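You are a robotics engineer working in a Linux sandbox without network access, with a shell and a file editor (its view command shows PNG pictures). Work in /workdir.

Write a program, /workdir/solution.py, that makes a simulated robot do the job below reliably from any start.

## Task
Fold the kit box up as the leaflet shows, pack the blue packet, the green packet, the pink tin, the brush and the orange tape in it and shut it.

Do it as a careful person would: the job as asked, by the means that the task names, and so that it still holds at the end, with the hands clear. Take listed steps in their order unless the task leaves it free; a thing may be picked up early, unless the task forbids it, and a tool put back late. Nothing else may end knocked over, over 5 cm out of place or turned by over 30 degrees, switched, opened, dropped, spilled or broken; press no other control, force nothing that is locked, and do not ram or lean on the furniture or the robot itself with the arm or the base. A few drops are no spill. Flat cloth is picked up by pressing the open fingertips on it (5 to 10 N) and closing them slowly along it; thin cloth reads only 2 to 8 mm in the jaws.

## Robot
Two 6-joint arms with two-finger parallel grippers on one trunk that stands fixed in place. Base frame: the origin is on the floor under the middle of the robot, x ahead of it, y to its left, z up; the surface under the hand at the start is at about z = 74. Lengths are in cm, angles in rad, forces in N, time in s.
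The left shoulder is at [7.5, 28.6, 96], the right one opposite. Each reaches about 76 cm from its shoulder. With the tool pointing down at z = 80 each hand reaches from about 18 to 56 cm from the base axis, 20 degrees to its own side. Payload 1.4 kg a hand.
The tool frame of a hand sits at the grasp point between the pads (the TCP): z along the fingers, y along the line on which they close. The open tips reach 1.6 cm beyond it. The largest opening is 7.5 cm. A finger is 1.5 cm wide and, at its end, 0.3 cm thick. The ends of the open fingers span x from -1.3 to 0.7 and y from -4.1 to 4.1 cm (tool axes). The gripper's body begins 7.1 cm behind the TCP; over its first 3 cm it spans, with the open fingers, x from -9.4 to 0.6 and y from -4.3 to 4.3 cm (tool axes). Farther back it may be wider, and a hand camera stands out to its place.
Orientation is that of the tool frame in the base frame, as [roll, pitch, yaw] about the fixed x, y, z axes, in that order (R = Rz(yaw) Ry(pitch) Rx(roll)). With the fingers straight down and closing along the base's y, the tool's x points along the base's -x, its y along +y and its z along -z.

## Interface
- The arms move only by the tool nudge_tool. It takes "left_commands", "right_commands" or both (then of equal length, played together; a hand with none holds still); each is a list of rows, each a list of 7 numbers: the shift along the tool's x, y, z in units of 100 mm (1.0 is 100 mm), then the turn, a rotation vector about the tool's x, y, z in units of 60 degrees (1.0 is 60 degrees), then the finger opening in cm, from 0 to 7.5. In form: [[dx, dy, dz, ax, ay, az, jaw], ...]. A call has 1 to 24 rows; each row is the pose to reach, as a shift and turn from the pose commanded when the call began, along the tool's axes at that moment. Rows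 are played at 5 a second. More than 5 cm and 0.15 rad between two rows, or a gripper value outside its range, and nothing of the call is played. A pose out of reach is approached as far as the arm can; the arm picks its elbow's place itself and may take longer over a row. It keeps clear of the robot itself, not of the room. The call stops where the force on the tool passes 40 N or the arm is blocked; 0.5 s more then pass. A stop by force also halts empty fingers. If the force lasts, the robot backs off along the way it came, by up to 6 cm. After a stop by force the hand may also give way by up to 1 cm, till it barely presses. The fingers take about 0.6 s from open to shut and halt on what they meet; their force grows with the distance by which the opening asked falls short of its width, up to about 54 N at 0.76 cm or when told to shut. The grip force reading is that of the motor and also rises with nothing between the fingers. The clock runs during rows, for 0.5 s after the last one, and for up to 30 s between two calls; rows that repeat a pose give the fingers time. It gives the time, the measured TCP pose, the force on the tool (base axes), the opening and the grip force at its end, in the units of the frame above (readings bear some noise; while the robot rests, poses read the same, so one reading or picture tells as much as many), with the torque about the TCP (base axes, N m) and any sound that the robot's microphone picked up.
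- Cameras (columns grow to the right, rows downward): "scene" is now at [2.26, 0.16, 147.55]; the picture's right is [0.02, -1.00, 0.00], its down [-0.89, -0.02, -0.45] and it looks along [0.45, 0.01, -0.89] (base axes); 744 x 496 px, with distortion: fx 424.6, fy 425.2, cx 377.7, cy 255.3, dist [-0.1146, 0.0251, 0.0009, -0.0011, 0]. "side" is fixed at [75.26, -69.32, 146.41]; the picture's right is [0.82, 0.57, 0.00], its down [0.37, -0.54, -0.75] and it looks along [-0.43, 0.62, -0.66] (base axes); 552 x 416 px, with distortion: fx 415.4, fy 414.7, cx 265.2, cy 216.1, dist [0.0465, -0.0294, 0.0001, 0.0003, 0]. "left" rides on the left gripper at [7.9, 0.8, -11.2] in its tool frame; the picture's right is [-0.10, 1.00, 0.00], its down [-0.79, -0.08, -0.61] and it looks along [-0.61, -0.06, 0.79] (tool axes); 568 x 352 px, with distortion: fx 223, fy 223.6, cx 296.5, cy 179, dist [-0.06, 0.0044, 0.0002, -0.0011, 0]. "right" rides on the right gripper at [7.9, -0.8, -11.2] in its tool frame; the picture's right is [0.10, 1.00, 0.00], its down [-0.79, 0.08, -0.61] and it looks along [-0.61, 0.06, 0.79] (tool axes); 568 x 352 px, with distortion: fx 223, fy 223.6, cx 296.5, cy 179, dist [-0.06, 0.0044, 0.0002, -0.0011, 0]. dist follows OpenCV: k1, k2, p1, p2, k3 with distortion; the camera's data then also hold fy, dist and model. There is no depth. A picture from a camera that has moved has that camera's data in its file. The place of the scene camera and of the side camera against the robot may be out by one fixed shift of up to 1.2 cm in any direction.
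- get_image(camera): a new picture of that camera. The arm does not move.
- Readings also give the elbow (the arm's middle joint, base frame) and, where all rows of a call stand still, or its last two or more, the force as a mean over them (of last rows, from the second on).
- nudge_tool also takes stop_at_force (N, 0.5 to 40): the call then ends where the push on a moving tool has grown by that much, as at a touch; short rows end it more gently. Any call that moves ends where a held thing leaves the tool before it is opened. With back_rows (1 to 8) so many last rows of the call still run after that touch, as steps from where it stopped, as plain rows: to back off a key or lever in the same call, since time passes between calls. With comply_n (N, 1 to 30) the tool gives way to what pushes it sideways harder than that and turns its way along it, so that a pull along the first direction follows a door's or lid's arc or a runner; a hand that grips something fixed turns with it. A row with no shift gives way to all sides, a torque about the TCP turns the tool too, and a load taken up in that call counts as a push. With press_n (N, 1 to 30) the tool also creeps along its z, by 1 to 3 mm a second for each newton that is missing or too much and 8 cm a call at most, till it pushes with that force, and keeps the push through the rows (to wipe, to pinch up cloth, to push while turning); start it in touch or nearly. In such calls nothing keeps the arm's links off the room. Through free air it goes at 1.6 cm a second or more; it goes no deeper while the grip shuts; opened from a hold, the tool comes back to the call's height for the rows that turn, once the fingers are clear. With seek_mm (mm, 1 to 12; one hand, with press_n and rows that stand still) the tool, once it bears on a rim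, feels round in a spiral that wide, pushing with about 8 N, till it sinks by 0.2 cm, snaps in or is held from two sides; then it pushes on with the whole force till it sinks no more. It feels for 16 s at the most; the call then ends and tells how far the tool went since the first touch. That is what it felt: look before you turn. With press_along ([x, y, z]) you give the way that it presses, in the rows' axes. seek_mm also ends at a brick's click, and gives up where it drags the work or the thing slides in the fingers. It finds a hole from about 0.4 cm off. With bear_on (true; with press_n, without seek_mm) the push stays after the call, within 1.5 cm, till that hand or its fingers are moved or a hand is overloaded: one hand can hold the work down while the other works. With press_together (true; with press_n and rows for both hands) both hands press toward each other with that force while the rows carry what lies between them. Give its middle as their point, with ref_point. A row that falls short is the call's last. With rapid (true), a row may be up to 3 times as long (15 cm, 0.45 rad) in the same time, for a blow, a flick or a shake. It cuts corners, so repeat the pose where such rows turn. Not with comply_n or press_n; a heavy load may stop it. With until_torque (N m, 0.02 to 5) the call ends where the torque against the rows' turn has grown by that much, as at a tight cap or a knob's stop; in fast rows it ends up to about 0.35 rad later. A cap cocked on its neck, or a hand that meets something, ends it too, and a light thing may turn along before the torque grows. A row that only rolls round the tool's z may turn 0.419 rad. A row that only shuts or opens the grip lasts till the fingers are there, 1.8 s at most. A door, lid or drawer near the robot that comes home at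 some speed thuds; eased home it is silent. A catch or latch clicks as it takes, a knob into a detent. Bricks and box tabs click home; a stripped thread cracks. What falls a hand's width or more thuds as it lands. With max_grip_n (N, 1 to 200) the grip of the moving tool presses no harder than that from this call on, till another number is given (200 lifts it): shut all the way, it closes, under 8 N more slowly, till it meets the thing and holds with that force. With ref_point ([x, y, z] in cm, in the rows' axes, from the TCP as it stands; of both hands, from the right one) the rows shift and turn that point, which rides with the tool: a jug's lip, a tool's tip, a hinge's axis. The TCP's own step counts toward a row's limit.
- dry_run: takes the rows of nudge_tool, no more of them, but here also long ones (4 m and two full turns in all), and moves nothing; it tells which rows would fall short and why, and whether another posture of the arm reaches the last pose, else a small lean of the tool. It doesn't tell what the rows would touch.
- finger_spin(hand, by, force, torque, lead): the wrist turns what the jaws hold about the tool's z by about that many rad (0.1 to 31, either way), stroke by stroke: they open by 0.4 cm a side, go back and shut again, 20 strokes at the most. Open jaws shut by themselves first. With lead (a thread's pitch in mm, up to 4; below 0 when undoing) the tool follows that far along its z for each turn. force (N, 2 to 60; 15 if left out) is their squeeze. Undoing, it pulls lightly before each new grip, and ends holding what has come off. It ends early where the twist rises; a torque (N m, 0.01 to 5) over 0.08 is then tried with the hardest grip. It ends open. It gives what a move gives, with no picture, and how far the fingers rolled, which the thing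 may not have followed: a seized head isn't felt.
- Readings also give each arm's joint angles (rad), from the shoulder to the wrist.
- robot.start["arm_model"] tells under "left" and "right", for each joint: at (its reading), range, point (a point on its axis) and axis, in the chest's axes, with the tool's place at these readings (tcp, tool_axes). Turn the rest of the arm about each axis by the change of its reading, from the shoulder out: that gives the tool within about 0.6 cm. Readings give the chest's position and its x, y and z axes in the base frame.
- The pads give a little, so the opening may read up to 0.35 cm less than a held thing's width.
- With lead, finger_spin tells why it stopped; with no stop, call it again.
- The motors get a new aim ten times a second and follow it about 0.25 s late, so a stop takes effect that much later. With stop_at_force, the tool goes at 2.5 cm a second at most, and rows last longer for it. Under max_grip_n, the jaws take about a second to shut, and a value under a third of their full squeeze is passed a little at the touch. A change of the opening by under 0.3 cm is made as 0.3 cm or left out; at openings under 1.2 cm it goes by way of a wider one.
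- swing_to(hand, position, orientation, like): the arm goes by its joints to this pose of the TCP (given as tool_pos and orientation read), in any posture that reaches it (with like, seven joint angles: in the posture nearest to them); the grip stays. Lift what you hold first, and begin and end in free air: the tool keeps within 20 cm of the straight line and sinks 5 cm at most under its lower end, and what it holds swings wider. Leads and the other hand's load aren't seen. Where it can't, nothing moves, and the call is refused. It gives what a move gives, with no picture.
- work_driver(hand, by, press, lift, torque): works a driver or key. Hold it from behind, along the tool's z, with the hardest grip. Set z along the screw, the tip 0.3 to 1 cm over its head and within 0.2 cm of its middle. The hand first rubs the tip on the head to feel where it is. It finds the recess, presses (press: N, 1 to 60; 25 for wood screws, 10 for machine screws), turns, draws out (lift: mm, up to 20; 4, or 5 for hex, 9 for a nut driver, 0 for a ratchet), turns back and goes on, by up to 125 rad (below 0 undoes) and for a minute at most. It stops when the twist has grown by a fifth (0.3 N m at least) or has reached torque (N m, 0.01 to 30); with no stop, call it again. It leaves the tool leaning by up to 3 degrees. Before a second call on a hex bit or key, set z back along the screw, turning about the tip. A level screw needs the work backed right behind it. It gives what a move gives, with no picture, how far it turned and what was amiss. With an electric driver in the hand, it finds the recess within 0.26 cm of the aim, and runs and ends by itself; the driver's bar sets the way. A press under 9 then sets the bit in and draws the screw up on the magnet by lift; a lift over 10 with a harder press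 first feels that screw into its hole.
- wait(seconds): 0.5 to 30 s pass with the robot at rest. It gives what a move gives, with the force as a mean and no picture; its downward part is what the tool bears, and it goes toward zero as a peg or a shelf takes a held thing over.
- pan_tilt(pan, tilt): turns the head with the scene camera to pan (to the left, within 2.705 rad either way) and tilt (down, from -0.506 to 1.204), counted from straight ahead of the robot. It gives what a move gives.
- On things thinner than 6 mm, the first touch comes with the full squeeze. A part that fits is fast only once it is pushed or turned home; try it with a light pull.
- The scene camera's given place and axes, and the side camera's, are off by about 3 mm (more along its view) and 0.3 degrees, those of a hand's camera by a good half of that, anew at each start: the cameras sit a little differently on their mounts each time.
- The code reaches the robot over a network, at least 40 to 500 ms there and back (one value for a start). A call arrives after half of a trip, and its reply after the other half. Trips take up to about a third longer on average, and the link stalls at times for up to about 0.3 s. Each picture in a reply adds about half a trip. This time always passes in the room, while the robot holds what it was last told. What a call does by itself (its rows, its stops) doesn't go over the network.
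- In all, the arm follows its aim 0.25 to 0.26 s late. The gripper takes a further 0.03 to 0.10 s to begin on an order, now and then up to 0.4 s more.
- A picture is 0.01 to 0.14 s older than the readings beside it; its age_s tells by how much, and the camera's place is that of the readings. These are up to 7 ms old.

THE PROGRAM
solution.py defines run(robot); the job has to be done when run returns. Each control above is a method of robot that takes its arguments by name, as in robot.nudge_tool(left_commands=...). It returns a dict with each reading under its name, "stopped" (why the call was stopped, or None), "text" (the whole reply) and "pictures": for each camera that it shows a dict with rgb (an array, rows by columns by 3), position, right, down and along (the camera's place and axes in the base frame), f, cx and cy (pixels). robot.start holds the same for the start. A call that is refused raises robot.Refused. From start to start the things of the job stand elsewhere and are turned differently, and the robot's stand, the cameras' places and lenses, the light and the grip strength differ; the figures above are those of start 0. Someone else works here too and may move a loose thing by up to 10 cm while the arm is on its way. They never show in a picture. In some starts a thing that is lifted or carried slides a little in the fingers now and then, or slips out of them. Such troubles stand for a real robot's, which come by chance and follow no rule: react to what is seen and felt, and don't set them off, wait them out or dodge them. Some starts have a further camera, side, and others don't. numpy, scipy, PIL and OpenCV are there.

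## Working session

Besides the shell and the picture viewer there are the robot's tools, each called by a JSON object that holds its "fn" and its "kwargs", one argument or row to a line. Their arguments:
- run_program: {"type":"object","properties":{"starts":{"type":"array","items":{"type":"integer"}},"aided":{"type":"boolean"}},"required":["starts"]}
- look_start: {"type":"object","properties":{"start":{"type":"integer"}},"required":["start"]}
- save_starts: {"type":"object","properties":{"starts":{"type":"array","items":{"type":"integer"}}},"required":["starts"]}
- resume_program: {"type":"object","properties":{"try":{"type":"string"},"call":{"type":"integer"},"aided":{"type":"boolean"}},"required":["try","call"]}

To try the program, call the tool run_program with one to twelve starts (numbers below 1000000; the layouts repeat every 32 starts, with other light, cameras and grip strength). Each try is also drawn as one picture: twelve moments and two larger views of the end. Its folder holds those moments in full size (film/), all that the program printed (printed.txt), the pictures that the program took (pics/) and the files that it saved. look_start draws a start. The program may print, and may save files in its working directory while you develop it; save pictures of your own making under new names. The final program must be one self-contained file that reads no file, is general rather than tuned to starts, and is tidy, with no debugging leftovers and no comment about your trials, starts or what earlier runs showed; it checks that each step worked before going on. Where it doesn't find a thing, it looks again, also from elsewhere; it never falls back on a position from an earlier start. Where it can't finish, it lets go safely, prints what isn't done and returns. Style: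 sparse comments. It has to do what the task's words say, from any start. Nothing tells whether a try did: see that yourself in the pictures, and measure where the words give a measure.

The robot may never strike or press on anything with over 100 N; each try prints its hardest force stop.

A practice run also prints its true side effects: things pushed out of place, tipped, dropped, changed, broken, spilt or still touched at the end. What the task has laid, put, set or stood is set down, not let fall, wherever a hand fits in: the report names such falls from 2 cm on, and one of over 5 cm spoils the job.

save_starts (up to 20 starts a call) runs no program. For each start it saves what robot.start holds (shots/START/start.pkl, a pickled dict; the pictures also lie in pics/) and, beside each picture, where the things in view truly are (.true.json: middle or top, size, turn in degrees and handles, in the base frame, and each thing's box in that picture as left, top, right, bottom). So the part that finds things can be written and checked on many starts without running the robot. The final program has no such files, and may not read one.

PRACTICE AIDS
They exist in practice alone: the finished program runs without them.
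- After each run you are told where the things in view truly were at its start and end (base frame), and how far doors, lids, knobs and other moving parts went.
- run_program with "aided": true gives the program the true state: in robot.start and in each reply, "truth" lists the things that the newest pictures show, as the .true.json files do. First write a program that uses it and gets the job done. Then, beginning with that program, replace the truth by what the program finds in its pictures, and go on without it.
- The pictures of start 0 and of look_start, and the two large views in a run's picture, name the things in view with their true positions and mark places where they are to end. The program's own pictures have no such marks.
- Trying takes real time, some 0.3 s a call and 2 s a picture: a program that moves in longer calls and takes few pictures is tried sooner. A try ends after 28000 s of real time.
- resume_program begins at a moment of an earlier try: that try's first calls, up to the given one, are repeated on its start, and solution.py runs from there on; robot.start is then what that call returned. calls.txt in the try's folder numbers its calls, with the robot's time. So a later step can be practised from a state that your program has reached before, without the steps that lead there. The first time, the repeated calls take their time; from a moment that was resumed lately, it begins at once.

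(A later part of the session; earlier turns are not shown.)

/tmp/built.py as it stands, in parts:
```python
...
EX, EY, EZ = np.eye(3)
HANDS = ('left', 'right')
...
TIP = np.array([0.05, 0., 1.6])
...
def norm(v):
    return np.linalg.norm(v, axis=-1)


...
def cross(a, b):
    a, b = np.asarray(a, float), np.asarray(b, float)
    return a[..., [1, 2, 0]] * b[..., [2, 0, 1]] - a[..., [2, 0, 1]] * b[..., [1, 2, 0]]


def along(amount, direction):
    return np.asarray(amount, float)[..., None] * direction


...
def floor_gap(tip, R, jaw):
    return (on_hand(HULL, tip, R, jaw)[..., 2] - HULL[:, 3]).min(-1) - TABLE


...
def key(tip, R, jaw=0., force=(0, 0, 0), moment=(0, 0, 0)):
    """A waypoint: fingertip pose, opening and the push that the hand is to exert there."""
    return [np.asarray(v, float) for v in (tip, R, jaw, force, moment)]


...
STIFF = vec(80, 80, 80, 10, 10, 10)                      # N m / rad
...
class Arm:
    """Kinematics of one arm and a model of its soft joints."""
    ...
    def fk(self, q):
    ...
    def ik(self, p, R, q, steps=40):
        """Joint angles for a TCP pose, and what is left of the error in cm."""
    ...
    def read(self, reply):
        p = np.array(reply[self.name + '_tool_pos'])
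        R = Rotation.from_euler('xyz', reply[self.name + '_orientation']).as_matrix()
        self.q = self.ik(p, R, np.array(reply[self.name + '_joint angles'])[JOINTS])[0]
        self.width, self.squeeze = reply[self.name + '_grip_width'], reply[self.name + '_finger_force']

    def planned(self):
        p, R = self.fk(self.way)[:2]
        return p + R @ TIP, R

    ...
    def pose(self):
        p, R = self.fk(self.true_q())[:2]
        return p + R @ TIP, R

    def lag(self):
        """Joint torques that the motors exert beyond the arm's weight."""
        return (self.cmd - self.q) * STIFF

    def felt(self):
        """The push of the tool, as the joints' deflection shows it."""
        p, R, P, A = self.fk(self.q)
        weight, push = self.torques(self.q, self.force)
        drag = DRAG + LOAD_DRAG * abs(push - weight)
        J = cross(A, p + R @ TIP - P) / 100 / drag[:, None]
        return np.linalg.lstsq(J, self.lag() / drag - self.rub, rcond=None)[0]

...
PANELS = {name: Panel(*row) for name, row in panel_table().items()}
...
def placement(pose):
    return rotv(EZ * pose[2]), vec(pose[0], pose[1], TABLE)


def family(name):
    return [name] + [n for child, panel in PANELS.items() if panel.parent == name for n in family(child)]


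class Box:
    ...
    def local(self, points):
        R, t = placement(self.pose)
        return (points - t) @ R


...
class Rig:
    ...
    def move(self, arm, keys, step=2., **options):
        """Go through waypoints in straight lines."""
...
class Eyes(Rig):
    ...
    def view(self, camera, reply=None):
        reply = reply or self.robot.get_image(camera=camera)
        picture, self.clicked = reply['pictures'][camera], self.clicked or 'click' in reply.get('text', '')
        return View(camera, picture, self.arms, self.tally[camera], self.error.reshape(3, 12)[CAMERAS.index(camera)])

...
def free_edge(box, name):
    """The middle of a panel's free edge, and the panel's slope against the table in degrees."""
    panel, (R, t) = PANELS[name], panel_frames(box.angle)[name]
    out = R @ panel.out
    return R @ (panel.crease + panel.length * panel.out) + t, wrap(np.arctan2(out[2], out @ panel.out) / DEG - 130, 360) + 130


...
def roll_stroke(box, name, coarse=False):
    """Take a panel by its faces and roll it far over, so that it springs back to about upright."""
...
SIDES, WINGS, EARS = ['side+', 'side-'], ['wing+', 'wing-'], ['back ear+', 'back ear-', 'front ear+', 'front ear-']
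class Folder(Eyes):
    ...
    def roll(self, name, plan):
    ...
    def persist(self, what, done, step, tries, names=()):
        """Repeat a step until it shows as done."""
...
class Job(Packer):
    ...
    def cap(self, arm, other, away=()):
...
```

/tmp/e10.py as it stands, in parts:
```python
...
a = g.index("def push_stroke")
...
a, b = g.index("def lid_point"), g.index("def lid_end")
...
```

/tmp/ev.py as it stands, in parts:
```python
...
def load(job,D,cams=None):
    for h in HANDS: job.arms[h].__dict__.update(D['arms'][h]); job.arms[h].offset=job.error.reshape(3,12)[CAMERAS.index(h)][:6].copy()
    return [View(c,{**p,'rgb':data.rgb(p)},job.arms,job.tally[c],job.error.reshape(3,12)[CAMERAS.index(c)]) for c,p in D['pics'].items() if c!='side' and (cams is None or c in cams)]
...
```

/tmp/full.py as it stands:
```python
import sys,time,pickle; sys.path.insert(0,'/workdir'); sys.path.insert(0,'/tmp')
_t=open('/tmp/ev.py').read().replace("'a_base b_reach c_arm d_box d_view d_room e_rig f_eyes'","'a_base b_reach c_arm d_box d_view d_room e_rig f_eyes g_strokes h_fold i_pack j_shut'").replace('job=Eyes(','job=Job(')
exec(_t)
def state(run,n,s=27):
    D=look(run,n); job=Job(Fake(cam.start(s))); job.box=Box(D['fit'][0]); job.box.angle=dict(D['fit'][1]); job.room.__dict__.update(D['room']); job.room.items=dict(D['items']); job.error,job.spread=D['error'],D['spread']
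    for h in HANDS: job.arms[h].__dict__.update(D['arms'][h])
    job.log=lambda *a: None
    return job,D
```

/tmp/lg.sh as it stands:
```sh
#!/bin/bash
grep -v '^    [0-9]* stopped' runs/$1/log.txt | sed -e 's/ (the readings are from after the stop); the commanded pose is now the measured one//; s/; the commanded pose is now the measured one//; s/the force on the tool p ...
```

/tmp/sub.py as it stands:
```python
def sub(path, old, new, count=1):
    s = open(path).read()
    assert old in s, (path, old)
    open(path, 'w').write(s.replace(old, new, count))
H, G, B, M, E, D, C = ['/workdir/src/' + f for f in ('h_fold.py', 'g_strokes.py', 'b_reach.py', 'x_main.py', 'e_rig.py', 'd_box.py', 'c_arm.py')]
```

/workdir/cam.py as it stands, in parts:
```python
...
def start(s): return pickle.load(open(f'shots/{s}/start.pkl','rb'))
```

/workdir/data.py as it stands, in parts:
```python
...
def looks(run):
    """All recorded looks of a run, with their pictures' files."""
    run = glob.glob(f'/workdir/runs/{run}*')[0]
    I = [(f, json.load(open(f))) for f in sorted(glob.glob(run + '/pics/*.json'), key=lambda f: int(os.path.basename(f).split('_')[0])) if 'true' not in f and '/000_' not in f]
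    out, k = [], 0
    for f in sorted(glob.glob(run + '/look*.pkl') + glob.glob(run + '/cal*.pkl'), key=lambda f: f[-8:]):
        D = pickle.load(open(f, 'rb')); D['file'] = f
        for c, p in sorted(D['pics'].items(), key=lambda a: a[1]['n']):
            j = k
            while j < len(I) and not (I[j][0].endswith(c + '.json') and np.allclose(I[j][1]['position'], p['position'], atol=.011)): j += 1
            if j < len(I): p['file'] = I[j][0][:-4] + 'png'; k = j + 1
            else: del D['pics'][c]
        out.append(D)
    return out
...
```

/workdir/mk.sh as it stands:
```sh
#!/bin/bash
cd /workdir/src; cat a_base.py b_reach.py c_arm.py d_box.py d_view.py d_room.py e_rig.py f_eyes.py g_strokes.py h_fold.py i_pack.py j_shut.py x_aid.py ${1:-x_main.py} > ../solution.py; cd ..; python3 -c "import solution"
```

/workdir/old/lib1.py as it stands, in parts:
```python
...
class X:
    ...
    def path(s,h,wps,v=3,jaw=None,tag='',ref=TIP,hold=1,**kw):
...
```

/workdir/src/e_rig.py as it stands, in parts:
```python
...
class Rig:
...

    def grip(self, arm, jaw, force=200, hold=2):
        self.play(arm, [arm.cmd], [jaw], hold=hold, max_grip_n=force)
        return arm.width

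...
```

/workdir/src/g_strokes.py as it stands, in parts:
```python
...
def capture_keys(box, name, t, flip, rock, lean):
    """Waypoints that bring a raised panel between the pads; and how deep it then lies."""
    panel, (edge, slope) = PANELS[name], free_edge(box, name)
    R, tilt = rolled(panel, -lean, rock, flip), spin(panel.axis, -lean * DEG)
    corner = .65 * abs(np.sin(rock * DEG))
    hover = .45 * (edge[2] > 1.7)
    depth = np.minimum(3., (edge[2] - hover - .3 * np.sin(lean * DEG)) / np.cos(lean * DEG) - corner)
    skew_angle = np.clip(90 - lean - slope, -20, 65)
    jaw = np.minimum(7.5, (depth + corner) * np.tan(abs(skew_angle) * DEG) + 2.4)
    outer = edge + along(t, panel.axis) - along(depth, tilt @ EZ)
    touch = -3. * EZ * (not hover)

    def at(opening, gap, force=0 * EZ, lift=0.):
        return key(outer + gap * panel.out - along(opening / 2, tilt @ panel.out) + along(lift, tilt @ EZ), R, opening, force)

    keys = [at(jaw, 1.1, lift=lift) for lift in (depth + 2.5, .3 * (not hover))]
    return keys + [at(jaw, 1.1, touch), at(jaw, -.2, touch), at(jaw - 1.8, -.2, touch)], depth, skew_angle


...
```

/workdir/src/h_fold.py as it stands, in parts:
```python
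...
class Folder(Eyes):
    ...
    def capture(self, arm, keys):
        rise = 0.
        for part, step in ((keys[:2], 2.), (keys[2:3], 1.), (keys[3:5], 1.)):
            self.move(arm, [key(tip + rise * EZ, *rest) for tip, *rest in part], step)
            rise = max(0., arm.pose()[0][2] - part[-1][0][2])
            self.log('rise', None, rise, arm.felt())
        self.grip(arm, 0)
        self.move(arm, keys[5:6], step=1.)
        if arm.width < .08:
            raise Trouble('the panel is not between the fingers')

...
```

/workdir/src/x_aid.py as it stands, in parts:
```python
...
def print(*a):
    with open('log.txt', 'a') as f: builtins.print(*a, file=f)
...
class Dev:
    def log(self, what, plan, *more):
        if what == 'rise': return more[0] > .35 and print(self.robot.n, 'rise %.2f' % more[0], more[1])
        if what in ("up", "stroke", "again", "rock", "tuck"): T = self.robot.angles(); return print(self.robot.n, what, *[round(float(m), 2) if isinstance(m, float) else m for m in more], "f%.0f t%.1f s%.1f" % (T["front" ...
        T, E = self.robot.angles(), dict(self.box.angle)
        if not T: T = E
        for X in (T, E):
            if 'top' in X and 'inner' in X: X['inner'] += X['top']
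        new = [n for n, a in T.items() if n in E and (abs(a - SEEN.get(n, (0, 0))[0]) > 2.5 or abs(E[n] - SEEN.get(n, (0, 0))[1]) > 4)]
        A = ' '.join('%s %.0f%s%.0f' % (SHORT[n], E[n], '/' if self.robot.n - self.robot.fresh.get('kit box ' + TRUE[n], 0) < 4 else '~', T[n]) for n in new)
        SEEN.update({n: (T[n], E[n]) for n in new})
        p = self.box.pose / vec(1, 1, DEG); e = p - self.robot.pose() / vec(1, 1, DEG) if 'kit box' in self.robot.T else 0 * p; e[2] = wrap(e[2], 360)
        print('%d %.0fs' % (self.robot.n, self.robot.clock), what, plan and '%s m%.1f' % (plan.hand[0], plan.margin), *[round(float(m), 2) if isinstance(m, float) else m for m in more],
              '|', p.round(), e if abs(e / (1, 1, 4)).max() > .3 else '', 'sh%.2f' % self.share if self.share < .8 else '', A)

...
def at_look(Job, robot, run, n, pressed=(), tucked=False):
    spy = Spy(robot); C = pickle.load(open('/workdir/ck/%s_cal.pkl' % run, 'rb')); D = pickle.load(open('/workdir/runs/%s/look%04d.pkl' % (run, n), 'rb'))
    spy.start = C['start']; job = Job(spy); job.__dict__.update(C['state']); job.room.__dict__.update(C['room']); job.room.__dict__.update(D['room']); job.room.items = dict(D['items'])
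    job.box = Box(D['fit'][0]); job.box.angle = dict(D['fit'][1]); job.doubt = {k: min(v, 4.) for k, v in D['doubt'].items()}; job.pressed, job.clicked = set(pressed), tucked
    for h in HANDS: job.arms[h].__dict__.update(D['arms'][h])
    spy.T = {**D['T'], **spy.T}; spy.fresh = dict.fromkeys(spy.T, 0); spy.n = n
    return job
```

View /workdir/v/a.png

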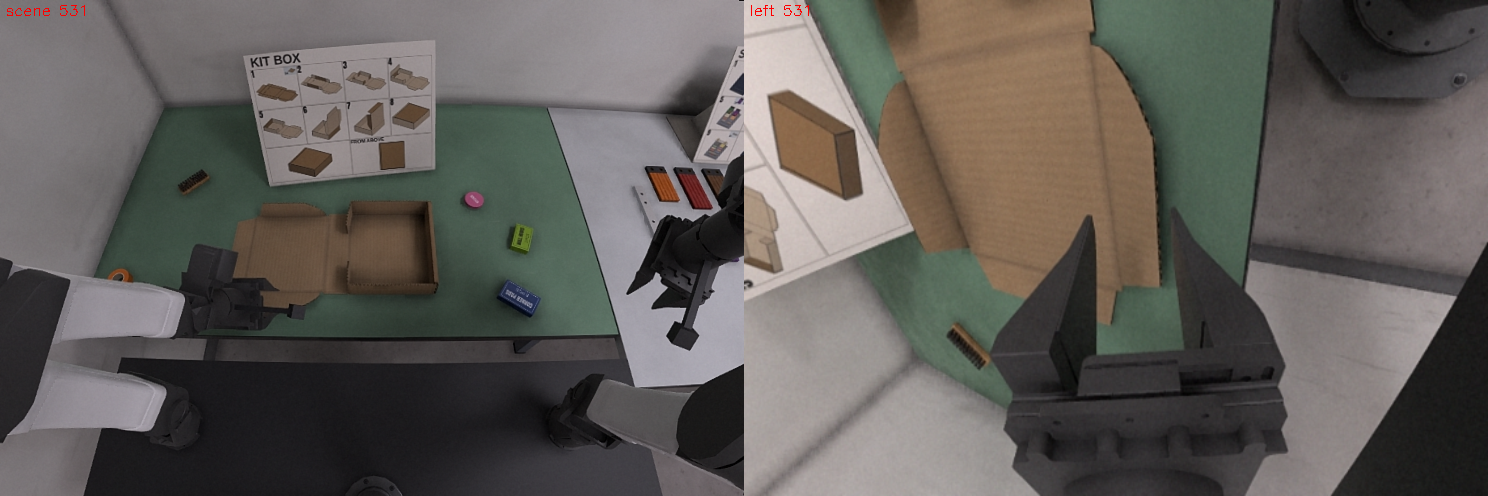

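```bash
cd /workdir; cat > /tmp/cap.py <<'EOF'
exec(open('/tmp/full.py').read())
import glob,re
arms={h:Arm(h,cam.start(27)) for h in HANDS}
out=[]
for run in sorted(glob.glob('/workdir/runs/109_start*')+glob.glob('/workdir/runs/089_start*')):
    looks=sorted(int(f[-8:-4]) for f in glob.glob(run+'/look*.pkl'))
    F={int(l.split()[0]):l for l in open(run+'/forces.txt')} if glob.glob(run+'/forces.txt') else {}
    lines=open(run+'/log.txt').read().split('\n')
    for i,l in enumerate(lines):
        m=re.match(r'(\d+) \d+s (roll|raise) (.) \S+ (\S+)',l); b=re.match(r'(folding the (side|wing|flap)\S*|rolling the front wall over): (.*)',l)
        if m: n,lab,name=int(m[1]),'',(m[4] if m[2]=='roll' else 'inner'); k=max(x for x in looks if x<n)
        elif b and ('40 N' in l or 'between' in l or 'its limit' in l):
            nx=[re.match(r'(\d+) \d+s review',x) for x in lines[i:i+3]]; nx=[x for x in nx if x]
            if not nx: continue
            n=int(nx[0][1]); k=max(x for x in looks if x<n-3); lab='FAIL '+b[3][-60:-40] if 'limit' in l else 'MISS'; lab='STOP' if 'limit' in l else lab; name=b[1].split()[-1].replace('over','inner')
        else: continue
        D=pickle.load(open(run+'/look%04d.pkl'%k,'rb')); h=[c for c in D['pics'] if c!='scene']
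        if not h: continue
        h=h[0]; a=arms[h]; box=Box(D['fit'][0]); box.angle=D['fit'][1]; e,sl=free_edge(box,name)
        if e[2]>2.4: continue
        p,R=a.fk(D['arms'][h]['way'])[:2]; q=a.ik(p+3.7*R[:,2],R,D['arms'][h]['way'])[0]; p,R,P,A=a.fk(q)
        J=cross(A,p+R@TIP-P)/100; Cm=J.T@(J/STIFF[:,None]); w,V=np.linalg.eigh(Cm)
        u=-placement(box.pose)[0]@PANELS[name].out; Kf=np.linalg.solve(Cm,u)/100
        f=max([float(norm(np.array(re.findall(r'\[([^\]]*)\]',F[c])[1].split(),float))) for c in (k+1,k+2) if c in F and F[c].split()[1]==h[0]]+[0])
        out.append((round(-Kf[2],1),round(.01/w[0],1),run[-11:],k,h[0],name,'edge %.1f'%e[2],'F %.0f'%f,lab,R[:,2].round(1)))
out.sort(key=lambda o:-o[0])
print(len(out))
for i,o in enumerate(out):
    if i<36 or o[8]: print(*o)
EOF
python3 /tmp/cap.py
```

```text
134
23.3 54.6 109_start41 659 l wing- edge 1.6 F 0 STOP [ 0.5  0.4 -0.8]
22.1 58.4 109_start41 695 l wing- edge 1.6 F 0 STOP [ 0.4 -0.4 -0.8]
21.9 61.8 109_start53 539 l wing- edge 1.4 F 0 STOP [ 0.4  0.  -0.9]
21.4 56.1 109_start53 528 l wing- edge 1.5 F 0 STOP [ 0.4  0.  -0.9]
20.4 54.9 109_start41 706 l wing- edge 1.6 F 25 STOP [ 0.4  0.1 -0.9]
18.8 51.9 109_start53 550 l wing- edge 1.4 F 0 STOP [ 0.4 -0.1 -0.9]
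18.4 45.7 109_start41 599 l wing- edge 1.6 F 0 STOP [ 0.5  0.  -0.8]
18.3 45.6 109_start41 610 l wing- edge 1.5 F 40 STOP [ 0.5 -0.2 -0.8]
18.0 40.4 /089_start6 123 r side- edge 1.3 F 0 STOP [ 0.5  0.3 -0.8]
17.9 42.4 /089_start6 100 r side- edge 1.5 F 0 STOP [ 0.5  0.1 -0.8]
17.1 43.2 109_start41 539 l wing- edge 1.4 F 23 STOP [ 0.4 -0.1 -0.9]
17.0 39.3 /089_start6 89 r side- edge 1.6 F 0 STOP [ 0.5  0.1 -0.8]
16.6 50.1 109_start41 564 l wing- edge 2.1 F 0 STOP [ 0.4 -0.6 -0.7]
15.7 46.7 109_start41 528 l wing- edge 1.5 F 0 STOP [ 0.4 -0.1 -0.9]
15.6 37.8 109_start62 432 r wing+ edge 1.3 F 16 STOP [ 0.5  0.1 -0.8]
15.5 37.5 /089_start6 134 r side- edge 1.3 F 25 MISS [ 0.5  0.1 -0.8]
15.4 36.4 /089_start4 495 l wing- edge 1.9 F 0  [ 0.5  0.  -0.8]
14.7 33.8 109_start63 584 l wing- edge 1.3 F 0  [ 0.5  0.  -0.8]
14.5 33.1 109_start41 646 l wing- edge 1.7 F 26 STOP [ 0.5 -0.1 -0.8]
14.4 50.8 089_start13 483 l wing- edge 1.7 F 0 STOP [ 0.4 -0.3 -0.9]
13.0 46.8 109_start53 589 l wing- edge 2.1 F 0  [ 0.4 -0.3 -0.9]
12.6 36.5 109_start41 586 l wing- edge 1.6 F 17 STOP [ 0.5 -0.4 -0.8]
12.2 33.8 089_start13 494 l wing- edge 1.7 F 0  [ 0.4  0.2 -0.9]
11.2 25.9 109_start57 212 r side- edge 1.5 F 23 STOP [ 0.7 -0.1 -0.7]
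11.1 24.9 109_start57 791 l wing- edge 1.1 F 21  [ 0.6 -0.4 -0.7]
10.9 28.8 109_start36 530 l wing- edge 1.6 F 22 STOP [ 0.6 -0.5 -0.7]
10.6 26.7 109_start38 86 r side- edge 1.4 F 0  [ 0.6  0.3 -0.7]
10.4 23.1 109_start63 60 l side- edge 1.0 F 0  [ 0.6 -0.3 -0.7]
10.1 28.0 /089_start6 111 r side- edge 1.2 F 0 STOP [ 0.5  0.4 -0.7]
10.0 25.5 /089_start4 98 r side- edge 2.0 F 0  [ 0.6  0.2 -0.7]
9.7 24.5 109_start57 237 r side- edge 1.4 F 0 STOP [ 0.6  0.2 -0.7]
9.4 24.1 109_start57 778 l wing- edge 0.9 F 0 STOP [ 0.6 -0.2 -0.7]
9.3 28.6 109_start63 399 r inner edge 2.0 F 0  [ 0.6  0.3 -0.7]
9.2 23.7 109_start36 517 l wing- edge 1.7 F 0 STOP [ 0.7 -0.4 -0.6]
9.2 28.7 109_start62 85 l side+ edge 1.8 F 0  [ 0.5 -0.3 -0.8]
9.1 28.2 109_start63 573 l wing- edge 1.2 F 0 STOP [ 0.5 -0.3 -0.8]
8.8 25.4 109_start53 85 l side- edge 1.6 F 0 STOP [ 0.4 -0.4 -0.8]
8.7 25.8 /089_start2 109 r side- edge 2.3 F 0 STOP [ 0.5  0.5 -0.7]
8.1 25.5 /089_start6 173 r side- edge 1.4 F 0 STOP [ 0.5  0.5 -0.7]
8.1 33.6 109_start41 683 l wing- edge 1.5 F 19 STOP [ 0.4 -0.4 -0.8]
7.7 21.6 109_start63 380 r inner edge 1.9 F 0 STOP [ 0.7  0.5 -0.6]
7.4 19.3 /089_start4 572 l flap edge 1.5 F 29 STOP [ 0.6 -0.4 -0.7]
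7.3 28.6 109_start41 633 l wing- edge 1.5 F 15 STOP [ 0.4 -0.5 -0.7]
7.1 24.2 109_start36 505 l wing- edge 1.6 F 0 STOP [ 0.6 -0.3 -0.8]
7.1 24.5 109_start48 544 l wing- edge 1.8 F 0 MISS [ 0.6 -0.2 -0.8]
6.7 20.4 /089_start2 85 l side- edge 1.1 F 0 STOP [ 0.5 -0.5 -0.7]
6.2 18.2 /089_start2 72 r side- edge 1.3 F 31 STOP [ 0.6  0.4 -0.7]
5.6 18.2 /089_start2 59 r side- edge 1.4 F 0 STOP [ 0.5  0.5 -0.7]
4.0 13.5 089_start29 86 l side- edge 1.4 F 17 MISS [ 0.7 -0.4 -0.6]
3.2 8.9 109_start36 603 l flap edge 1.0 F 0 STOP [ 0.4 -0.5 -0.7]
2.9 8.0 /089_start4 561 l flap edge 1.4 F 0 STOP [ 0.3 -0.6 -0.8]
2.7 7.4 109_start36 580 l flap edge 1.0 F 0 STOP [ 0.2 -0.6 -0.8]
2.7 8.3 109_start36 591 l flap edge 1.0 F 0 STOP [ 0.5 -0.5 -0.7]
2.5 7.8 /089_start2 393 r inner edge 1.4 F 0 STOP [ 0.1  0.8 -0.6]
2.4 8.0 109_start57 624 r inner edge 1.4 F 0 STOP [ 0.3  0.7 -0.7]
2.3 12.0 /089_start6 61 r side- edge 0.3 F 30 STOP [ 0.1 -0.1 -1. ]
2.0 11.4 109_start53 58 l side- edge 0.1 F 27 STOP [ 0.1 -0.1 -1. ]
1.8 9.5 /089_start6 146 r side- edge 1.0 F 28 STOP [ 0.1 -0.1 -1. ]
1.7 5.5 089_start29 421 r inner edge 1.5 F 0 STOP [ 0.1  0.8 -0.6]
1.7 8.5 /089_start6 160 l side- edge 1.6 F 17 STOP [ 0.6 -0.5 -0.7]
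1.5 6.6 089_start14 98 r side- edge 1.4 F 26 STOP [ 0.   0.2 -1. ]
1.5 6.5 089_start29 46 r side- edge 0.1 F 0 STOP [ 0.   0.1 -1. ]
1.4 6.4 089_start15 62 l side- edge 0.2 F 29 STOP [ 0.  -0.1 -1. ]
0.8 6.0 109_start57 158 l side- edge 1.5 F 0 MISS [ 0.8 -0.2 -0.6]
0.6 5.5 109_start57 185 l side- edge 1.3 F 0 MISS [ 0.8 -0.2 -0.6]
0.6 5.7 109_start57 199 l side- edge 1.6 F 0 MISS [ 0.7 -0.3 -0.7]
0.5 5.1 089_start15 47 r side- edge 0.1 F 33 STOP [ 0.1  0.1 -1. ]
0.4 5.1 089_start13 87 r side- edge 0.1 F 29 STOP [ 0.1  0.1 -1. ]
-0.1 3.6 109_start45 60 r side+ edge 1.8 F 0 MISS [-0.1  0.7 -0.7]
-0.6 3.9 109_start53 121 l side+ edge 0.1 F 29 STOP [-0.  -0.1 -1. ]
```

```bash
cd /workdir; python3 - <<'EOF'
s=open('/tmp/cap.py').read()
s=s.replace("lab='STOP' if 'limit' in l else lab;","st=re.match(r'    (\\d+) stopped in row (\\d+)',lines[i-1]); lab='STOP call+%d row %s'%(int(st[1])-k,st[2]) if 'limit' in l and st else lab;")
s=s.replace("+glob.glob('/workdir/runs/089_start*')","").replace("if i<36 or o[8]","if o[8]").replace("if e[2]>2.4: continue","")
s=s.replace("R[:,2].round(1)))","R[:,2].round(1),R[:,0].round(1),'floor %.1f'%floor_gap(p+R@TIP,R,4.)))")
open('/tmp/cap2.py','w').write(s)
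EOF
python3 /tmp/cap2.py | sed 's/109_start//; s/  */ /g'
```

```text
98
23.3 54.6 41 659 l wing- edge 1.6 F 0 STOP call+1 row 4 [ 0.5 0.4 -0.8] [ 0.1 -0.9 -0.3] floor 4.7
22.1 58.4 41 695 l wing- edge 1.6 F 0 STOP call+1 row 4 [ 0.4 -0.4 -0.8] [ 0.1 0.9 -0.4] floor 5.5
21.9 61.8 53 539 l wing- edge 1.4 F 0 STOP call+1 row 4 [ 0.4 0. -0.9] [ 0. -1. 0.] floor 5.4
21.4 56.1 53 528 l wing- edge 1.5 F 0 STOP call+1 row 4 [ 0.4 0. -0.9] [-0. 1. 0.] floor 5.5
20.4 54.9 41 706 l wing- edge 1.6 F 25 STOP call+2 row 4 [ 0.4 0.1 -0.9] [ 0.1 -1. -0.1] floor 5.9
18.8 51.9 53 550 l wing- edge 1.4 F 0 STOP call+1 row 4 [ 0.4 -0.1 -0.9] [-0. -1. 0.1] floor 4.7
18.4 45.7 41 599 l wing- edge 1.6 F 0 STOP call+1 row 4 [ 0.5 0. -0.8] [0.1 1. 0.1] floor 4.0
18.3 45.6 41 610 l wing- edge 1.5 F 40 STOP call+2 row 2 [ 0.5 -0.2 -0.8] [-0.2 -1. 0.1] floor 4.0
17.1 43.2 41 539 l wing- edge 1.4 F 23 STOP call+2 row 5 [ 0.4 -0.1 -0.9] [ 0. 1. -0.1] floor 5.8
16.6 50.1 41 564 l wing- edge 2.1 F 0 STOP call+1 row 4 [ 0.4 -0.6 -0.7] [ 0.2 0.8 -0.5] floor 4.8
15.7 46.7 41 528 l wing- edge 1.5 F 0 STOP call+1 row 4 [ 0.4 -0.1 -0.9] [-0. -1. 0.1] floor 4.9
15.6 37.8 62 432 r wing+ edge 1.3 F 16 STOP call+2 row 5 [ 0.5 0.1 -0.8] [-0.1 1. -0. ] floor 4.4
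14.5 33.1 41 646 l wing- edge 1.7 F 26 STOP call+2 row 4 [ 0.5 -0.1 -0.8] [0.1 1. 0. ] floor 4.7
12.6 36.5 41 586 l wing- edge 1.6 F 17 STOP call+2 row 5 [ 0.5 -0.4 -0.8] [-0.3 -0.9 0.3] floor 2.5
11.2 25.9 57 212 r side- edge 1.5 F 23 STOP call+2 row 5 [ 0.7 -0.1 -0.7] [-0.2 0.9 -0.4] floor 3.6
10.9 28.8 36 530 l wing- edge 1.6 F 22 STOP call+2 row 5 [ 0.6 -0.5 -0.7] [ 0.1 0.9 -0.5] floor 4.2
9.7 24.5 57 237 r side- edge 1.4 F 0 STOP call+2 row 5 [ 0.6 0.2 -0.7] [ 0.4 -0.9 0.2] floor 2.3
9.4 24.1 57 778 l wing- edge 0.9 F 0 STOP call+2 row 4 [ 0.6 -0.2 -0.7] [-0.1 -1. 0.2] floor 1.8
9.2 23.7 36 517 l wing- edge 1.7 F 0 STOP call+1 row 4 [ 0.7 -0.4 -0.6] [ 0.2 0.9 -0.5] floor 3.5
9.1 28.2 63 573 l wing- edge 1.2 F 0 STOP call+1 row 4 [ 0.5 -0.3 -0.8] [-0.1 -1. 0.3] floor 2.1
8.8 25.4 53 85 l side- edge 1.6 F 0 STOP call+2 row 5 [ 0.4 -0.4 -0.8] [ 0.1 0.9 -0.4] floor 5.7
8.1 33.6 41 683 l wing- edge 1.5 F 19 STOP call+2 row 5 [ 0.4 -0.4 -0.8] [-0.1 -0.9 0.4] floor 2.2
7.7 20.0 61 477 r inner edge 2.8 F 0 STOP call+1 row 5 [ 0.5 0.6 -0.6] [-0.8 0.5 -0.3] floor 4.6
7.7 21.6 63 380 r inner edge 1.9 F 0 STOP call+1 row 4 [ 0.7 0.5 -0.6] [-0.8 0.5 -0.4] floor 3.5
7.3 28.6 41 633 l wing- edge 1.5 F 15 STOP call+2 row 5 [ 0.4 -0.5 -0.7] [-0.4 -0.8 0.4] floor 0.9
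7.1 24.2 36 505 l wing- edge 1.6 F 0 STOP call+1 row 4 [ 0.6 -0.3 -0.8] [ 0. -0.9 0.3] floor 1.8
7.1 24.5 48 544 l wing- edge 1.8 F 0 MISS [ 0.6 -0.2 -0.8] [ 0.1 -0.9 0.3] floor 1.8
3.2 8.9 36 603 l flap edge 1.0 F 0 STOP call+2 row 5 [ 0.4 -0.5 -0.7] [-0.9 -0.5 -0.2] floor 3.6
2.7 7.4 36 580 l flap edge 1.0 F 0 STOP call+1 row 4 [ 0.2 -0.6 -0.8] [-0.9 -0.3 -0. ] floor 3.2
2.7 8.3 36 591 l flap edge 1.0 F 0 STOP call+2 row 5 [ 0.5 -0.5 -0.7] [-0.8 -0.5 -0.2] floor 3.5
2.7 7.7 53 433 r inner edge 8.9 F 0 STOP call+6 row 13 [-0.1 0.5 -0.9] [-1. -0.1 -0. ] floor 12.0
2.4 8.0 57 624 r inner edge 1.4 F 0 STOP call+1 row 4 [ 0.3 0.7 -0.7] [-1. 0.2 -0.2] floor 3.3
2.2 6.6 45 396 r inner edge 8.8 F 0 STOP call+5 row 15 [ 0. 0.5 -0.9] [-1. 0.1 -0. ] floor 12.6
2.0 11.4 53 58 l side- edge 0.1 F 27 STOP call+3 row 1 [ 0.1 -0.1 -1. ] [-0.1 1. -0.1] floor 9.5
1.5 5.9 63 437 r inner edge 7.1 F 0 STOP call+9 row 1 [ 0. 0.2 -1. ] [-1. 0.1 -0. ] floor 12.6
1.2 6.0 61 731 r inner edge 6.8 F 0 STOP call+10 row 1 [-0. 0.2 -1. ] [-1. -0. 0.] floor 12.6
0.8 6.0 57 158 l side- edge 1.5 F 0 MISS [ 0.8 -0.2 -0.6] [-0.1 0.9 -0.5] floor 3.3
0.6 5.5 57 185 l side- edge 1.3 F 0 MISS [ 0.8 -0.2 -0.6] [-0.1 0.9 -0.5] floor 3.3
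0.6 5.7 57 199 l side- edge 1.6 F 0 MISS [ 0.7 -0.3 -0.7] [-0.2 0.8 -0.5] floor 4.0
0.2 8.1 45 559 r inner edge 7.3 F 0 STOP call+1 row 10 [ 0.4 -0.1 -0.9] [-0.9 -0. -0.4] floor 11.7
-0.1 3.6 45 60 r side+ edge 1.8 F 0 MISS [-0.1 0.7 -0.7] [-0.5 -0.7 -0.5] floor 4.5
-0.3 6.8 45 489 r inner edge 8.2 F 0 MISS [ 0.5 -0.3 -0.8] [-0.9 -0.1 -0.5] floor 8.9
-0.6 3.9 53 121 l side+ edge 0.1 F 29 STOP call+3 row 1 [-0. -0.1 -1. ] [-0.3 1. -0.1] floor 9.5
```

```bash
cd /workdir; cat > /tmp/p13.py <<'EOF'
class Trial(Dev, Job):
    def play(self, arm, aims, jaws, *a, **k):
        try: return super().play(arm, aims, jaws, *a, **k)
        finally:
            r = self.robot.reply; np.set_printoptions(precision=2)
            print(self.robot.n, arm.name[0], 'tip', self.box.local(arm.pose()[0]), 'plan', self.box.local(arm.planned()[0]), 'w %.1f' % arm.width, 'F', np.array(r[arm.name + '_contact_force']), arm.felt().round(1), 'lag', arm.lag().round(1))


def run(robot):
    job = at_look(Trial, robot, '109_start36', 580, SIDES, True)
    try:
        plan = job.plan(roll_stroke(job.box, 'flap'), family('flap'))
        keys = plan.keys; arm = plan.arm; print(arm.q, keys[0][0], arm.pose()[0], keys[1][1][:, 2])
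        for lift in (2.5, 1.5, 1.1, .8, .5, .3, 0): job.move(arm, [key(keys[2][0] + lift * EZ, *keys[1][1:])], step=1.)
        job.view('left')
        for k in keys[2:5]: job.move(arm, [k], step=1.)
    except Exception:
        import traceback; print(traceback.format_exc()[-160:])
EOF
./mk.sh /tmp/p13.py
```

```text
(no output)
```

{"fn": "resume_program", "kwargs": {
  "try": "109_start36",
  "call": 580,
  "aided": true
}}

```text
start 36: the program ran to its end; ended at 1245 s after 11 calls; force stops 3, the hardest at 44 N; side effects: none; picture: runs/119_start36/film.png
truly, at the start (base frame, cm): kit box middle [47.6, -4.0, 74.1], turned 2.0 degrees; blue packet middle [66.5, -30.0, 74.9], turned -73.0 degrees; kit box inside top [47.6, -3.8, 74.3], turned 2.0 degrees; green packet middle [56.8, -35.4, 74.9], turned 11.0 degrees; pink tin middle [48.4, -46.1, 74.8], turned 81.0 degrees; brush middle [48.3, 37.9, 74.9], turned 5.0 degrees; orange tape middle [63.0, 34.1, 74.9], turned -2.0 degrees; kit box lid flap middle [46.7, 29.7, 74.1], turned to 0.0 degrees (shut 90.0, open 0.0); kit box left lid wing middle [35.3, 18.9, 74.1], turned to 0.0 degrees (shut 90.0, open 0.0); kit box lid middle [47.0, 18.9, 74.1], turned to 0.0 degrees (shut 90.0, open 0.0); kit box inner wall middle [48.1, -21.5, 74.1], turned to -0.0 degrees (shut 90.0, open 0.0); kit box right lid wing middle [58.7, 19.6, 74.1], turned to 0.0 degrees (shut 90.0, open 0.0); kit box left front ear middle [35.3, -16.1, 74.1], turned to -0.0 degrees (shut 90.0, open 0.0)
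truly, at the end (base frame, cm): kit box middle [58.8, -6.6, 74.1], turned 20.0 degrees; blue packet middle [66.5, -30.0, 74.9], turned -73.0 degrees; kit box inside top [58.8, -6.5, 74.3], turned 20.0 degrees; green packet middle [56.8, -35.4, 74.9], turned 11.0 degrees; pink tin middle [48.4, -46.1, 74.8], turned 81.0 degrees; brush middle [52.4, 38.4, 74.9], turned 30.0 degrees; orange tape middle [63.0, 34.1, 74.9], turned -2.0 degrees; kit box lid flap middle [47.4, 25.0, 74.6], turned to 13.0 degrees (shut 90.0, open 0.0); kit box left lid wing middle [41.2, 11.8, 76.0], turned to 72.1 degrees (shut 90.0, open 0.0); kit box lid middle [51.1, 14.9, 74.1], turned to 0.0 degrees (shut 90.0, open 0.0); kit box right lid wing middle [60.5, 18.7, 76.1], turned to 77.9 degrees (shut 90.0, open 0.0); kit box back wall middle [54.8, 4.4, 74.1], turned to -0.0 degrees (shut 90.0, open 0.0); kit box left back ear middle [48.9, -0.7, 76.7], turned to 88.4 degrees (shut 90.0, open 0.0); kit box right back ear middle [62.6, 4.5, 76.7], turned to 83.1 degrees (shut 90.0, open 0.0); kit box left side middle [49.2, -10.1, 76.7], turned to 89.1 degrees (shut 90.0, open 0.0); kit box right side middle [68.4, -3.2, 76.7], turned to 89.1 degrees (shut 90.0, open 0.0)
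truly, parts that move: kit box lid flap turns from 90 (shut) to 0 (open) degrees: 0 at the start, 0 to 43 on the way, 13 at the end; kit box left lid wing turns from 90 (shut) to 0 (open) degrees: 0 at the start, 0 to 136.4 on the way, 72.1 at the end; kit box lid turns from 90 (shut) to 0 (open) degrees: 0 at the start, -0.2 to 1.3 on the way, 0 at the end; kit box inner wall turns from 90 (shut) to 0 (open) degrees: -0 at the start, -0.1 to 122.5 on the way, 91.4 at the end; kit box right lid wing turns from 90 (shut) to 0 (open) degrees: 0 at the start, 0 to 150.8 on the way, 77.9 at the end; kit box left front ear turns from 90 (shut) to 0 (open) degrees: -0 at the start, -17.6 to 167.7 on the way, 89.6 at the end; kit box left back ear turns from 90 (shut) to 0 (open) degrees: 0 at the start, -17.7 to 167.1 on the way, 88.4 at the end; kit box wall top turns from 90 (shut) to 0 (open) degrees: -0 at the start, -3 to 88.4 on the way, 87.8 at the end
```

```bash
cd /workdir; sed 's/  */ /g' runs/119_start36/log.txt | cut -c1-200 | head -16; /tmp/lg.sh 109_start36 | grep -n "flap\|^5[789]\|^6[0-9]" | head
```

```text
[-0.3 0.7 1.8 0.6 0.8 0.1] [42.4 26.8 78. ] [42.3 27.3 77.8] [ 0.3 -0.6 -0.8]
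581 l tip [-4.84 35.11 3.69] plan [-5. 35.01 3.8 ] w 3.2 F [ 2.2 1.7 -0.8] [ 0.2 -0.6 -0.3] lag [ 0.6 -2.1 1.5 -0.2 0.2 0.2]
582 l tip [-4.85 35.18 2.47] plan [-5. 35.01 2.8 ] w 3.2 F [0.8 0.5 1.6] [-0.4 -0.2 0.5] lag [ 0.6 1.1 0.8 -0.1 0.1 0.1]
583 l tip [-4.86 35.19 2.24] plan [-5. 35.01 2.4 ] w 3.2 F [-0.7 1. 0.5] [-0.3 -0.4 0.3] lag [ 0.6 1.7 0.5 -0.1 0.1 0.1]
584 l tip [-4.88 35.15 1.99] plan [-5. 35.01 2.1 ] w 3.2 F [ 0.1 -0.6 1.5] [-0.3 -0.2 0.5] lag [ 0.5 1.8 0.5 -0.1 0.1 0.1]
585 l tip [-4.96 35.16 1.64] plan [-5. 35.01 1.8 ] w 3.2 F [-0.9 1. 2.2] [-0.2 -0.1 0.6] lag [ 0.5 1.7 0.4 -0.1 0.1 0.1]
586 l tip [-4.95 35.16 1.63] plan [-5. 35.01 1.6 ] w 3.2 F [-1.1 1.9 3.9] [ 0. -0.2 0.4] lag [ 0.5 2.2 0.4 -0.1 0.1 0.1]
587 l tip [-4.95 35.17 1.62] plan [-5. 35.01 1.3 ] w 3.2 F [-1. 3. 5.6] [ 0.6 -0.6 -0.3] lag [ 0.6 2.9 0.6 -0.3 0.1 0.1]
589 l tip [-4.95 35.2 1.62] plan [-5. 35.01 1.3 ] w 3.2 F [-1.1 2.3 8.9] [ 0.3 -0.7 -3.2] lag [ 0.6 3.8 0.8 -0.2 0.4 -0. ]
590 l tip [-4.92 35.09 1.6 ] plan [-5. 33.71 1.3 ] w 3.2 F [-5.4 6.4 12.5] [ 3.3 -7.5 -10.2] lag [ 3.2 3.9 0.3 -0.5 0.4 0.1]
591 l tip [-4.98 34.85 1.08] plan [-5. 34.4 0.72] w 1.5 F [-1.8 3.4 8.4] [ 1.4 -3.1 -6.4] lag [ 0.7 3.4 1.2 -0.3 0.3 -0.2]
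4:62 96s slide l m0.8 [51.6 -3.8 0 ] [53.6 -3.8 0 ] | [54 -4 0.] [0.6 0.1 -0.7] 
58:577 1228s pinch l m0.9 flap [37.] [4.6 19.2 3.7 20.1] | [59 -6 19.] [0.5 0.1 -0.5] fla 11/13
59:folding the flap: the left arm stopped in row 4 (left hand): 40 N
60:588 1244s review None | [59 -6 20.] [0.5 0.1 -0.4] 
61:folding the flap: the left arm stopped in row 5 (left hand): 40 N
62:600 1262s review None | [59 -6 20.] [0.5 0.1 -0.4] 
63:folding the flap: the left arm stopped in row 5 (left hand): 40 N
64:612 1279s review None | [59 -6 20.] [0.5 0.1 -0.4] 
65:622 1296s slide r m3.2 [59.3 -6.5 0.3] [57.3 -6.5 0.2] | [57 -7 12.] [0.4 0.2 -0.2] 
66:634 1318s roll l m2.2 flap [118.] 0.2 | [57 -8 11.] [0.5 0.1 -0.1] fla 57/58
```

```bash
cd /workdir; python3 - <<'EOF'
import sys; sys.path.append('/tmp')
from sub import *
sub(G,"""    hover = .45 * (edge[2] > 1.7)
    depth = np.minimum(3., (edge[2] - hover - .3""","""    low = float(edge[2] < 2.4)
    depth = np.minimum(3., (edge[2] - .9 * (1 - low) - .3""")
sub(G,"""    touch = -3. * EZ * (not hover)

    def at(opening, gap, force=0 * EZ, lift=0.):
        return key(outer + gap * panel.out - along(opening / 2, tilt @ panel.out) + along(lift, tilt @ EZ), R, opening, force)

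    keys = [at(jaw, 1.1, lift=lift) for lift in (depth + 2.5, .3 * (not hover))]
    return keys + [at(jaw, 1.1, touch), at(jaw, -.2, touch), at(jaw - 1.8, -.2, touch)], depth, skew_angle
""","""
    def at(opening, gap, back=0., up=0., down=0.):
        return key(outer + gap * panel.out - along(opening / 2, tilt @ panel.out) + along(back, tilt @ EZ) + up * EZ, R, opening, -down * EZ)

    keys = [at(jaw, 1.1, depth + 2.5), at(jaw, 1.1, .8 * low, .7 * low), at(jaw, 1.1, down=3 * low)]
    return keys + [at(jaw, -.2, up=.3 * low), at(jaw - 1.8, -.2)], depth, skew_angle
""")
sub(H,"""        rise = 0.
        for part, step in ((keys[:2], 2.), (keys[2:3], 1.), (keys[3:5], 1.)):
            self.move(arm, [key(tip + rise * EZ, *rest) for tip, *rest in part], step)
            rise = max(0., arm.pose()[0][2] - part[-1][0][2])
            self.log('rise', None, rise, arm.felt())
        self.grip""","""        self.move(arm, keys[:2], step=1.5)
        rise = self.touch(arm, *keys[2][:4]) if keys[2][3].any() else 0.
        self.move(arm, [key(tip + rise * EZ, *rest) for tip, *rest in keys[3:5]], step=.5)
        self.log('rise', None, rise, arm.pose()[0] - arm.planned()[0], arm.felt())
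        self.grip""")
sub(E,"""    def grip(self""","""    def touch(self, arm, tip, R, jaw, force):
        \"\"\"Feel for the table and lift just clear of it; gives how much higher than expected it was met.\"\"\"
        for level in (.5, 0, -.5, -1):
            self.move(arm, [key(tip + level * EZ, R, jaw, force)], step=.25)
            rise = arm.pose()[0][2] - tip[2]
            if rise > level + .3 or arm.felt()[2] < -8:
                break
        self.move(arm, [key(tip + (rise + .3) * EZ, R, jaw)])
        return rise

    def grip(self""")
X='/workdir/src/x_aid.py'
sub(X,"return more[0] > .35 and print(self.robot.n, 'rise %.2f' % more[0], more[1])","return more[0] and print('   rise %.2f' % more[0], more[1], more[2])")
EOF
cat > /tmp/p10b.py <<'EOF'
class Trial(Dev, Job):
    def play(self, arm, aims, jaws, *a, **k):
        try: return super().play(arm, aims, jaws, *a, **k)
        finally:
            r = self.robot.reply
            print(self.robot.n, arm.name[0], 'tip', self.box.local(arm.pose()[0]), 'plan', self.box.local(arm.planned()[0]), 'w %.1f' % arm.width, 'F', np.array(r[arm.name + '_contact_force']), arm.felt().round(1))

def run(robot):
    job = at_look(Trial, robot, '109_start41', 528, SIDES, True)
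    try: job.persist('x', lambda: job.box.angle['wing-'] > 50, lambda: job.roll('wing-', None), 1)
    except Trouble: pass
EOF
./mk.sh /tmp/p10b.py
```

```text
(no output)
```

{"fn": "resume_program", "kwargs": {
  "try": "109_start41",
  "call": 528,
  "aided": true
}}

```text
start 41: the program ran to its end; ended at 1209 s after 15 calls; force stops 1, the hardest at 40 N; side effects: none; picture: runs/120_start41/film.png
truly, at the start (base frame, cm): kit box middle [45.4, 5.5, 74.1], turned 38.0 degrees; blue packet middle [32.1, -30.2, 74.9], turned 56.0 degrees; kit box inside top [45.3, 5.7, 74.3], turned 38.0 degrees; green packet middle [46.7, -33.5, 74.9], turned -21.0 degrees; pink tin middle [57.4, -23.6, 74.8], turned 35.0 degrees; brush middle [63.5, 46.6, 74.9], turned 135.0 degrees; orange tape middle [35.7, 57.0, 74.9], turned 71.0 degrees; kit box lid flap middle [24.7, 32.1, 74.1], turned to 0.0 degrees (shut 90.0, open 0.0); kit box right lid wing middle [40.3, 31.1, 74.1], turned to 0.0 degrees (shut 90.0, open 0.0); kit box lid middle [31.3, 23.6, 74.1], turned to -0.0 degrees (shut 90.0, open 0.0); kit box right back ear middle [48.2, 22.6, 74.1], turned to 0.0 degrees (shut 90.0, open 0.0); kit box left front ear middle [42.6, -11.5, 74.1], turned to 0.0 degrees (shut 90.0, open 0.0); kit box left lid wing middle [21.9, 16.7, 74.1], turned to 0.0 degrees (shut 90.0, open 0.0)
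truly, at the end (base frame, cm): kit box middle [43.5, -3.2, 74.2], turned 1.0 degrees; blue packet middle [32.1, -30.2, 74.9], turned 56.0 degrees; kit box inside top [43.5, -3.0, 74.3], turned 1.0 degrees; green packet middle [46.7, -33.5, 74.9], turned -21.0 degrees; pink tin middle [57.4, -23.6, 74.8], turned 35.0 degrees; brush middle [63.5, 46.6, 74.9], turned 135.0 degrees; orange tape middle [35.7, 57.0, 74.9], turned 71.0 degrees; kit box lid flap middle [43.1, 30.5, 74.2], turned to 0.9 degrees (shut 90.0, open 0.0); kit box left lid wing middle [31.6, 20.0, 74.6], turned to 13.8 degrees (shut 90.0, open 0.0); kit box lid middle [43.3, 19.8, 74.1], turned to 0.0 degrees (shut 90.0, open 0.0); kit box wall top middle [43.6, -12.0, 79.3], turned to 79.1 degrees (shut 90.0, open 0.0); kit box front wall middle [43.6, -12.4, 76.7], turned to 89.5 degrees (shut 90.0, open 0.0); kit box inner wall middle [43.6, -11.6, 76.9], turned to 99.9 degrees (shut 90.0, open 0.0); kit box right lid wing middle [53.3, 20.2, 76.1], turned to 80.3 degrees (shut 90.0, open 0.0); kit box left side middle [33.3, -3.3, 76.7], turned to 88.8 degrees (shut 90.0, open 0.0); kit box left back ear middle [36.1, 5.7, 76.8], turned to 88.2 degrees (shut 90.0, open 0.0)
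truly, parts that move: kit box lid flap turns from 90 (shut) to 0 (open) degrees: 0 at the start, 0 to 0.9 on the way, 0.9 at the end; kit box right lid wing turns from 90 (shut) to 0 (open) degrees: 0 at the start, 0 to 80.4 on the way, 80.3 at the end; kit box lid turns from 90 (shut) to 0 (open) degrees: -0 at the start, -0 to -0 on the way, 0 at the end; kit box right back ear turns from 90 (shut) to 0 (open) degrees: 0 at the start, 0 to 81 on the way, 81 at the end; kit box left front ear turns from 90 (shut) to 0 (open) degrees: 0 at the start, 0 to 0 on the way, 0 at the end; kit box left lid wing turns from 90 (shut) to 0 (open) degrees: 0 at the start, 0 to 15.9 on the way, 13.8 at the end; kit box left back ear turns from 90 (shut) to 0 (open) degrees: 88.2 at the start, 88.2 to 88.2 on the way, 88.2 at the end; kit box back wall turns from 90 (shut) to 0 (open) degrees: -0.1 at the start, -0.1 to -0 on the way, -0 at the end
```

```bash
cd /workdir; /tmp/lg.sh 120_start41 | head -30
```

```text
529 l tip [-13.8 22.7 4.8] plan [-14.1 22.8 4.6] w 4.1 F [0 0.2 1.4] [0.9 -0.8 -2.6]
532 l tip [-12.8 22.7 2.4] plan [-12.8 22.8 2.4] w 4.1 F [-1.9 -0.2 0.3] [-0.7 0.5 1.6]
533 l tip [-13.4 22.9 1.2] plan [-12.5 22.8 1.5] w 4.1 F [-4.1 2.4 12 ] [2.7 -1.6 -7.4]
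534 l tip [-13.5 22.8 1.1] plan [-12.5 22.8 1 ] w 4.1 F [-8.7 7.8 30.3] [10.3 -7.7 -25.9]
535 l tip [-13.5 22.9 1.1] plan [-12.5 22.8 1.4] w 4.1 F [-2.9 2.5 3.7] [6.4 -4.3 -13.1]
536 l tip [-13.7 22.9 0.9] plan [-13.7 22.9 0.9] w 2.9 F [-1.9 1.6 6.1] [-3.2 2.6 8.4]
x: the left arm stopped in row 5 (left hand): 40 N
538 l tip [-13.7 23 0.9] plan [-13.7 22.9 0.9] w 2.3 F [0.3 0 1 ] [-0.5 0.2 1.1]
539 l tip [-11.7 22.9 1.9] plan [-13.7 22.9 0.9] w 7.5 F [-0.6 2.9 6.4] [0.4 -2.3 -6 ]
540 l tip [-15.3 23.5 11.2] plan [-15.2 23.5 11.1] w 7.5 F [0.2 0.8 -2 ] [1.4 -1.1 -2.3]
542 l tip [-19.9 45.8 23 ] plan [-19.9 45.8 23 ] w 7.5 F [-0.5 -1.8 -2.2] [0.2 -0.1 0.7]
543 1209s review None | [43 -4 1.] [-0.4 -0.3 -0.3] fro 90/90 top 90/79 inn 180/179 s+ 90/89 fe+ 90~90 be+ 78/81 w+ 81/80 s- 90/89 fe- 90~90 be- 85/88 w- 16/14
```

```bash
cd /workdir; python3 - <<'EOF'
import sys; sys.path.append('/tmp')
from sub import *
sub(E,"""    def touch(self, arm, tip, R, jaw, force):""","""    def touch(self, arm, tip, R, jaw):""")
sub(E,"""        for level in (.5, 0, -.5, -1):
            self.move(arm, [key(tip + level * EZ, R, jaw, force)], step=.25)
            rise = arm.pose()[0][2] - tip[2]
            if rise > level + .3 or arm.felt()[2] < -8:
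                break
        self.move(arm, [key(tip + (rise + .3) * EZ, R, jaw)])
        return rise
""","""        for level in (.4, 0, -.4, -.8, -1.2):
            self.move(arm, [key(tip + level * EZ, R, jaw)], step=.25)
            met = arm.pose()[0]
            if met[2] > tip[2] + level + .3 or arm.felt()[2] < -7:
                break
        self.move(arm, [key(met + .35 * EZ, R, jaw)])
        return met[2] - tip[2]
""")
sub(H,"self.touch(arm, *keys[2][:4])","self.touch(arm, *keys[2][:3])")
sub(G,"at(jaw, -.2, up=.3 * low), at(jaw - 1.8, -.2)]","at(jaw, -.2, up=.35 * low), at(jaw - 1.8, -.2, up=.15 * low)]")
EOF
./mk.sh /tmp/p10b.py
```

```text
(no output)
```

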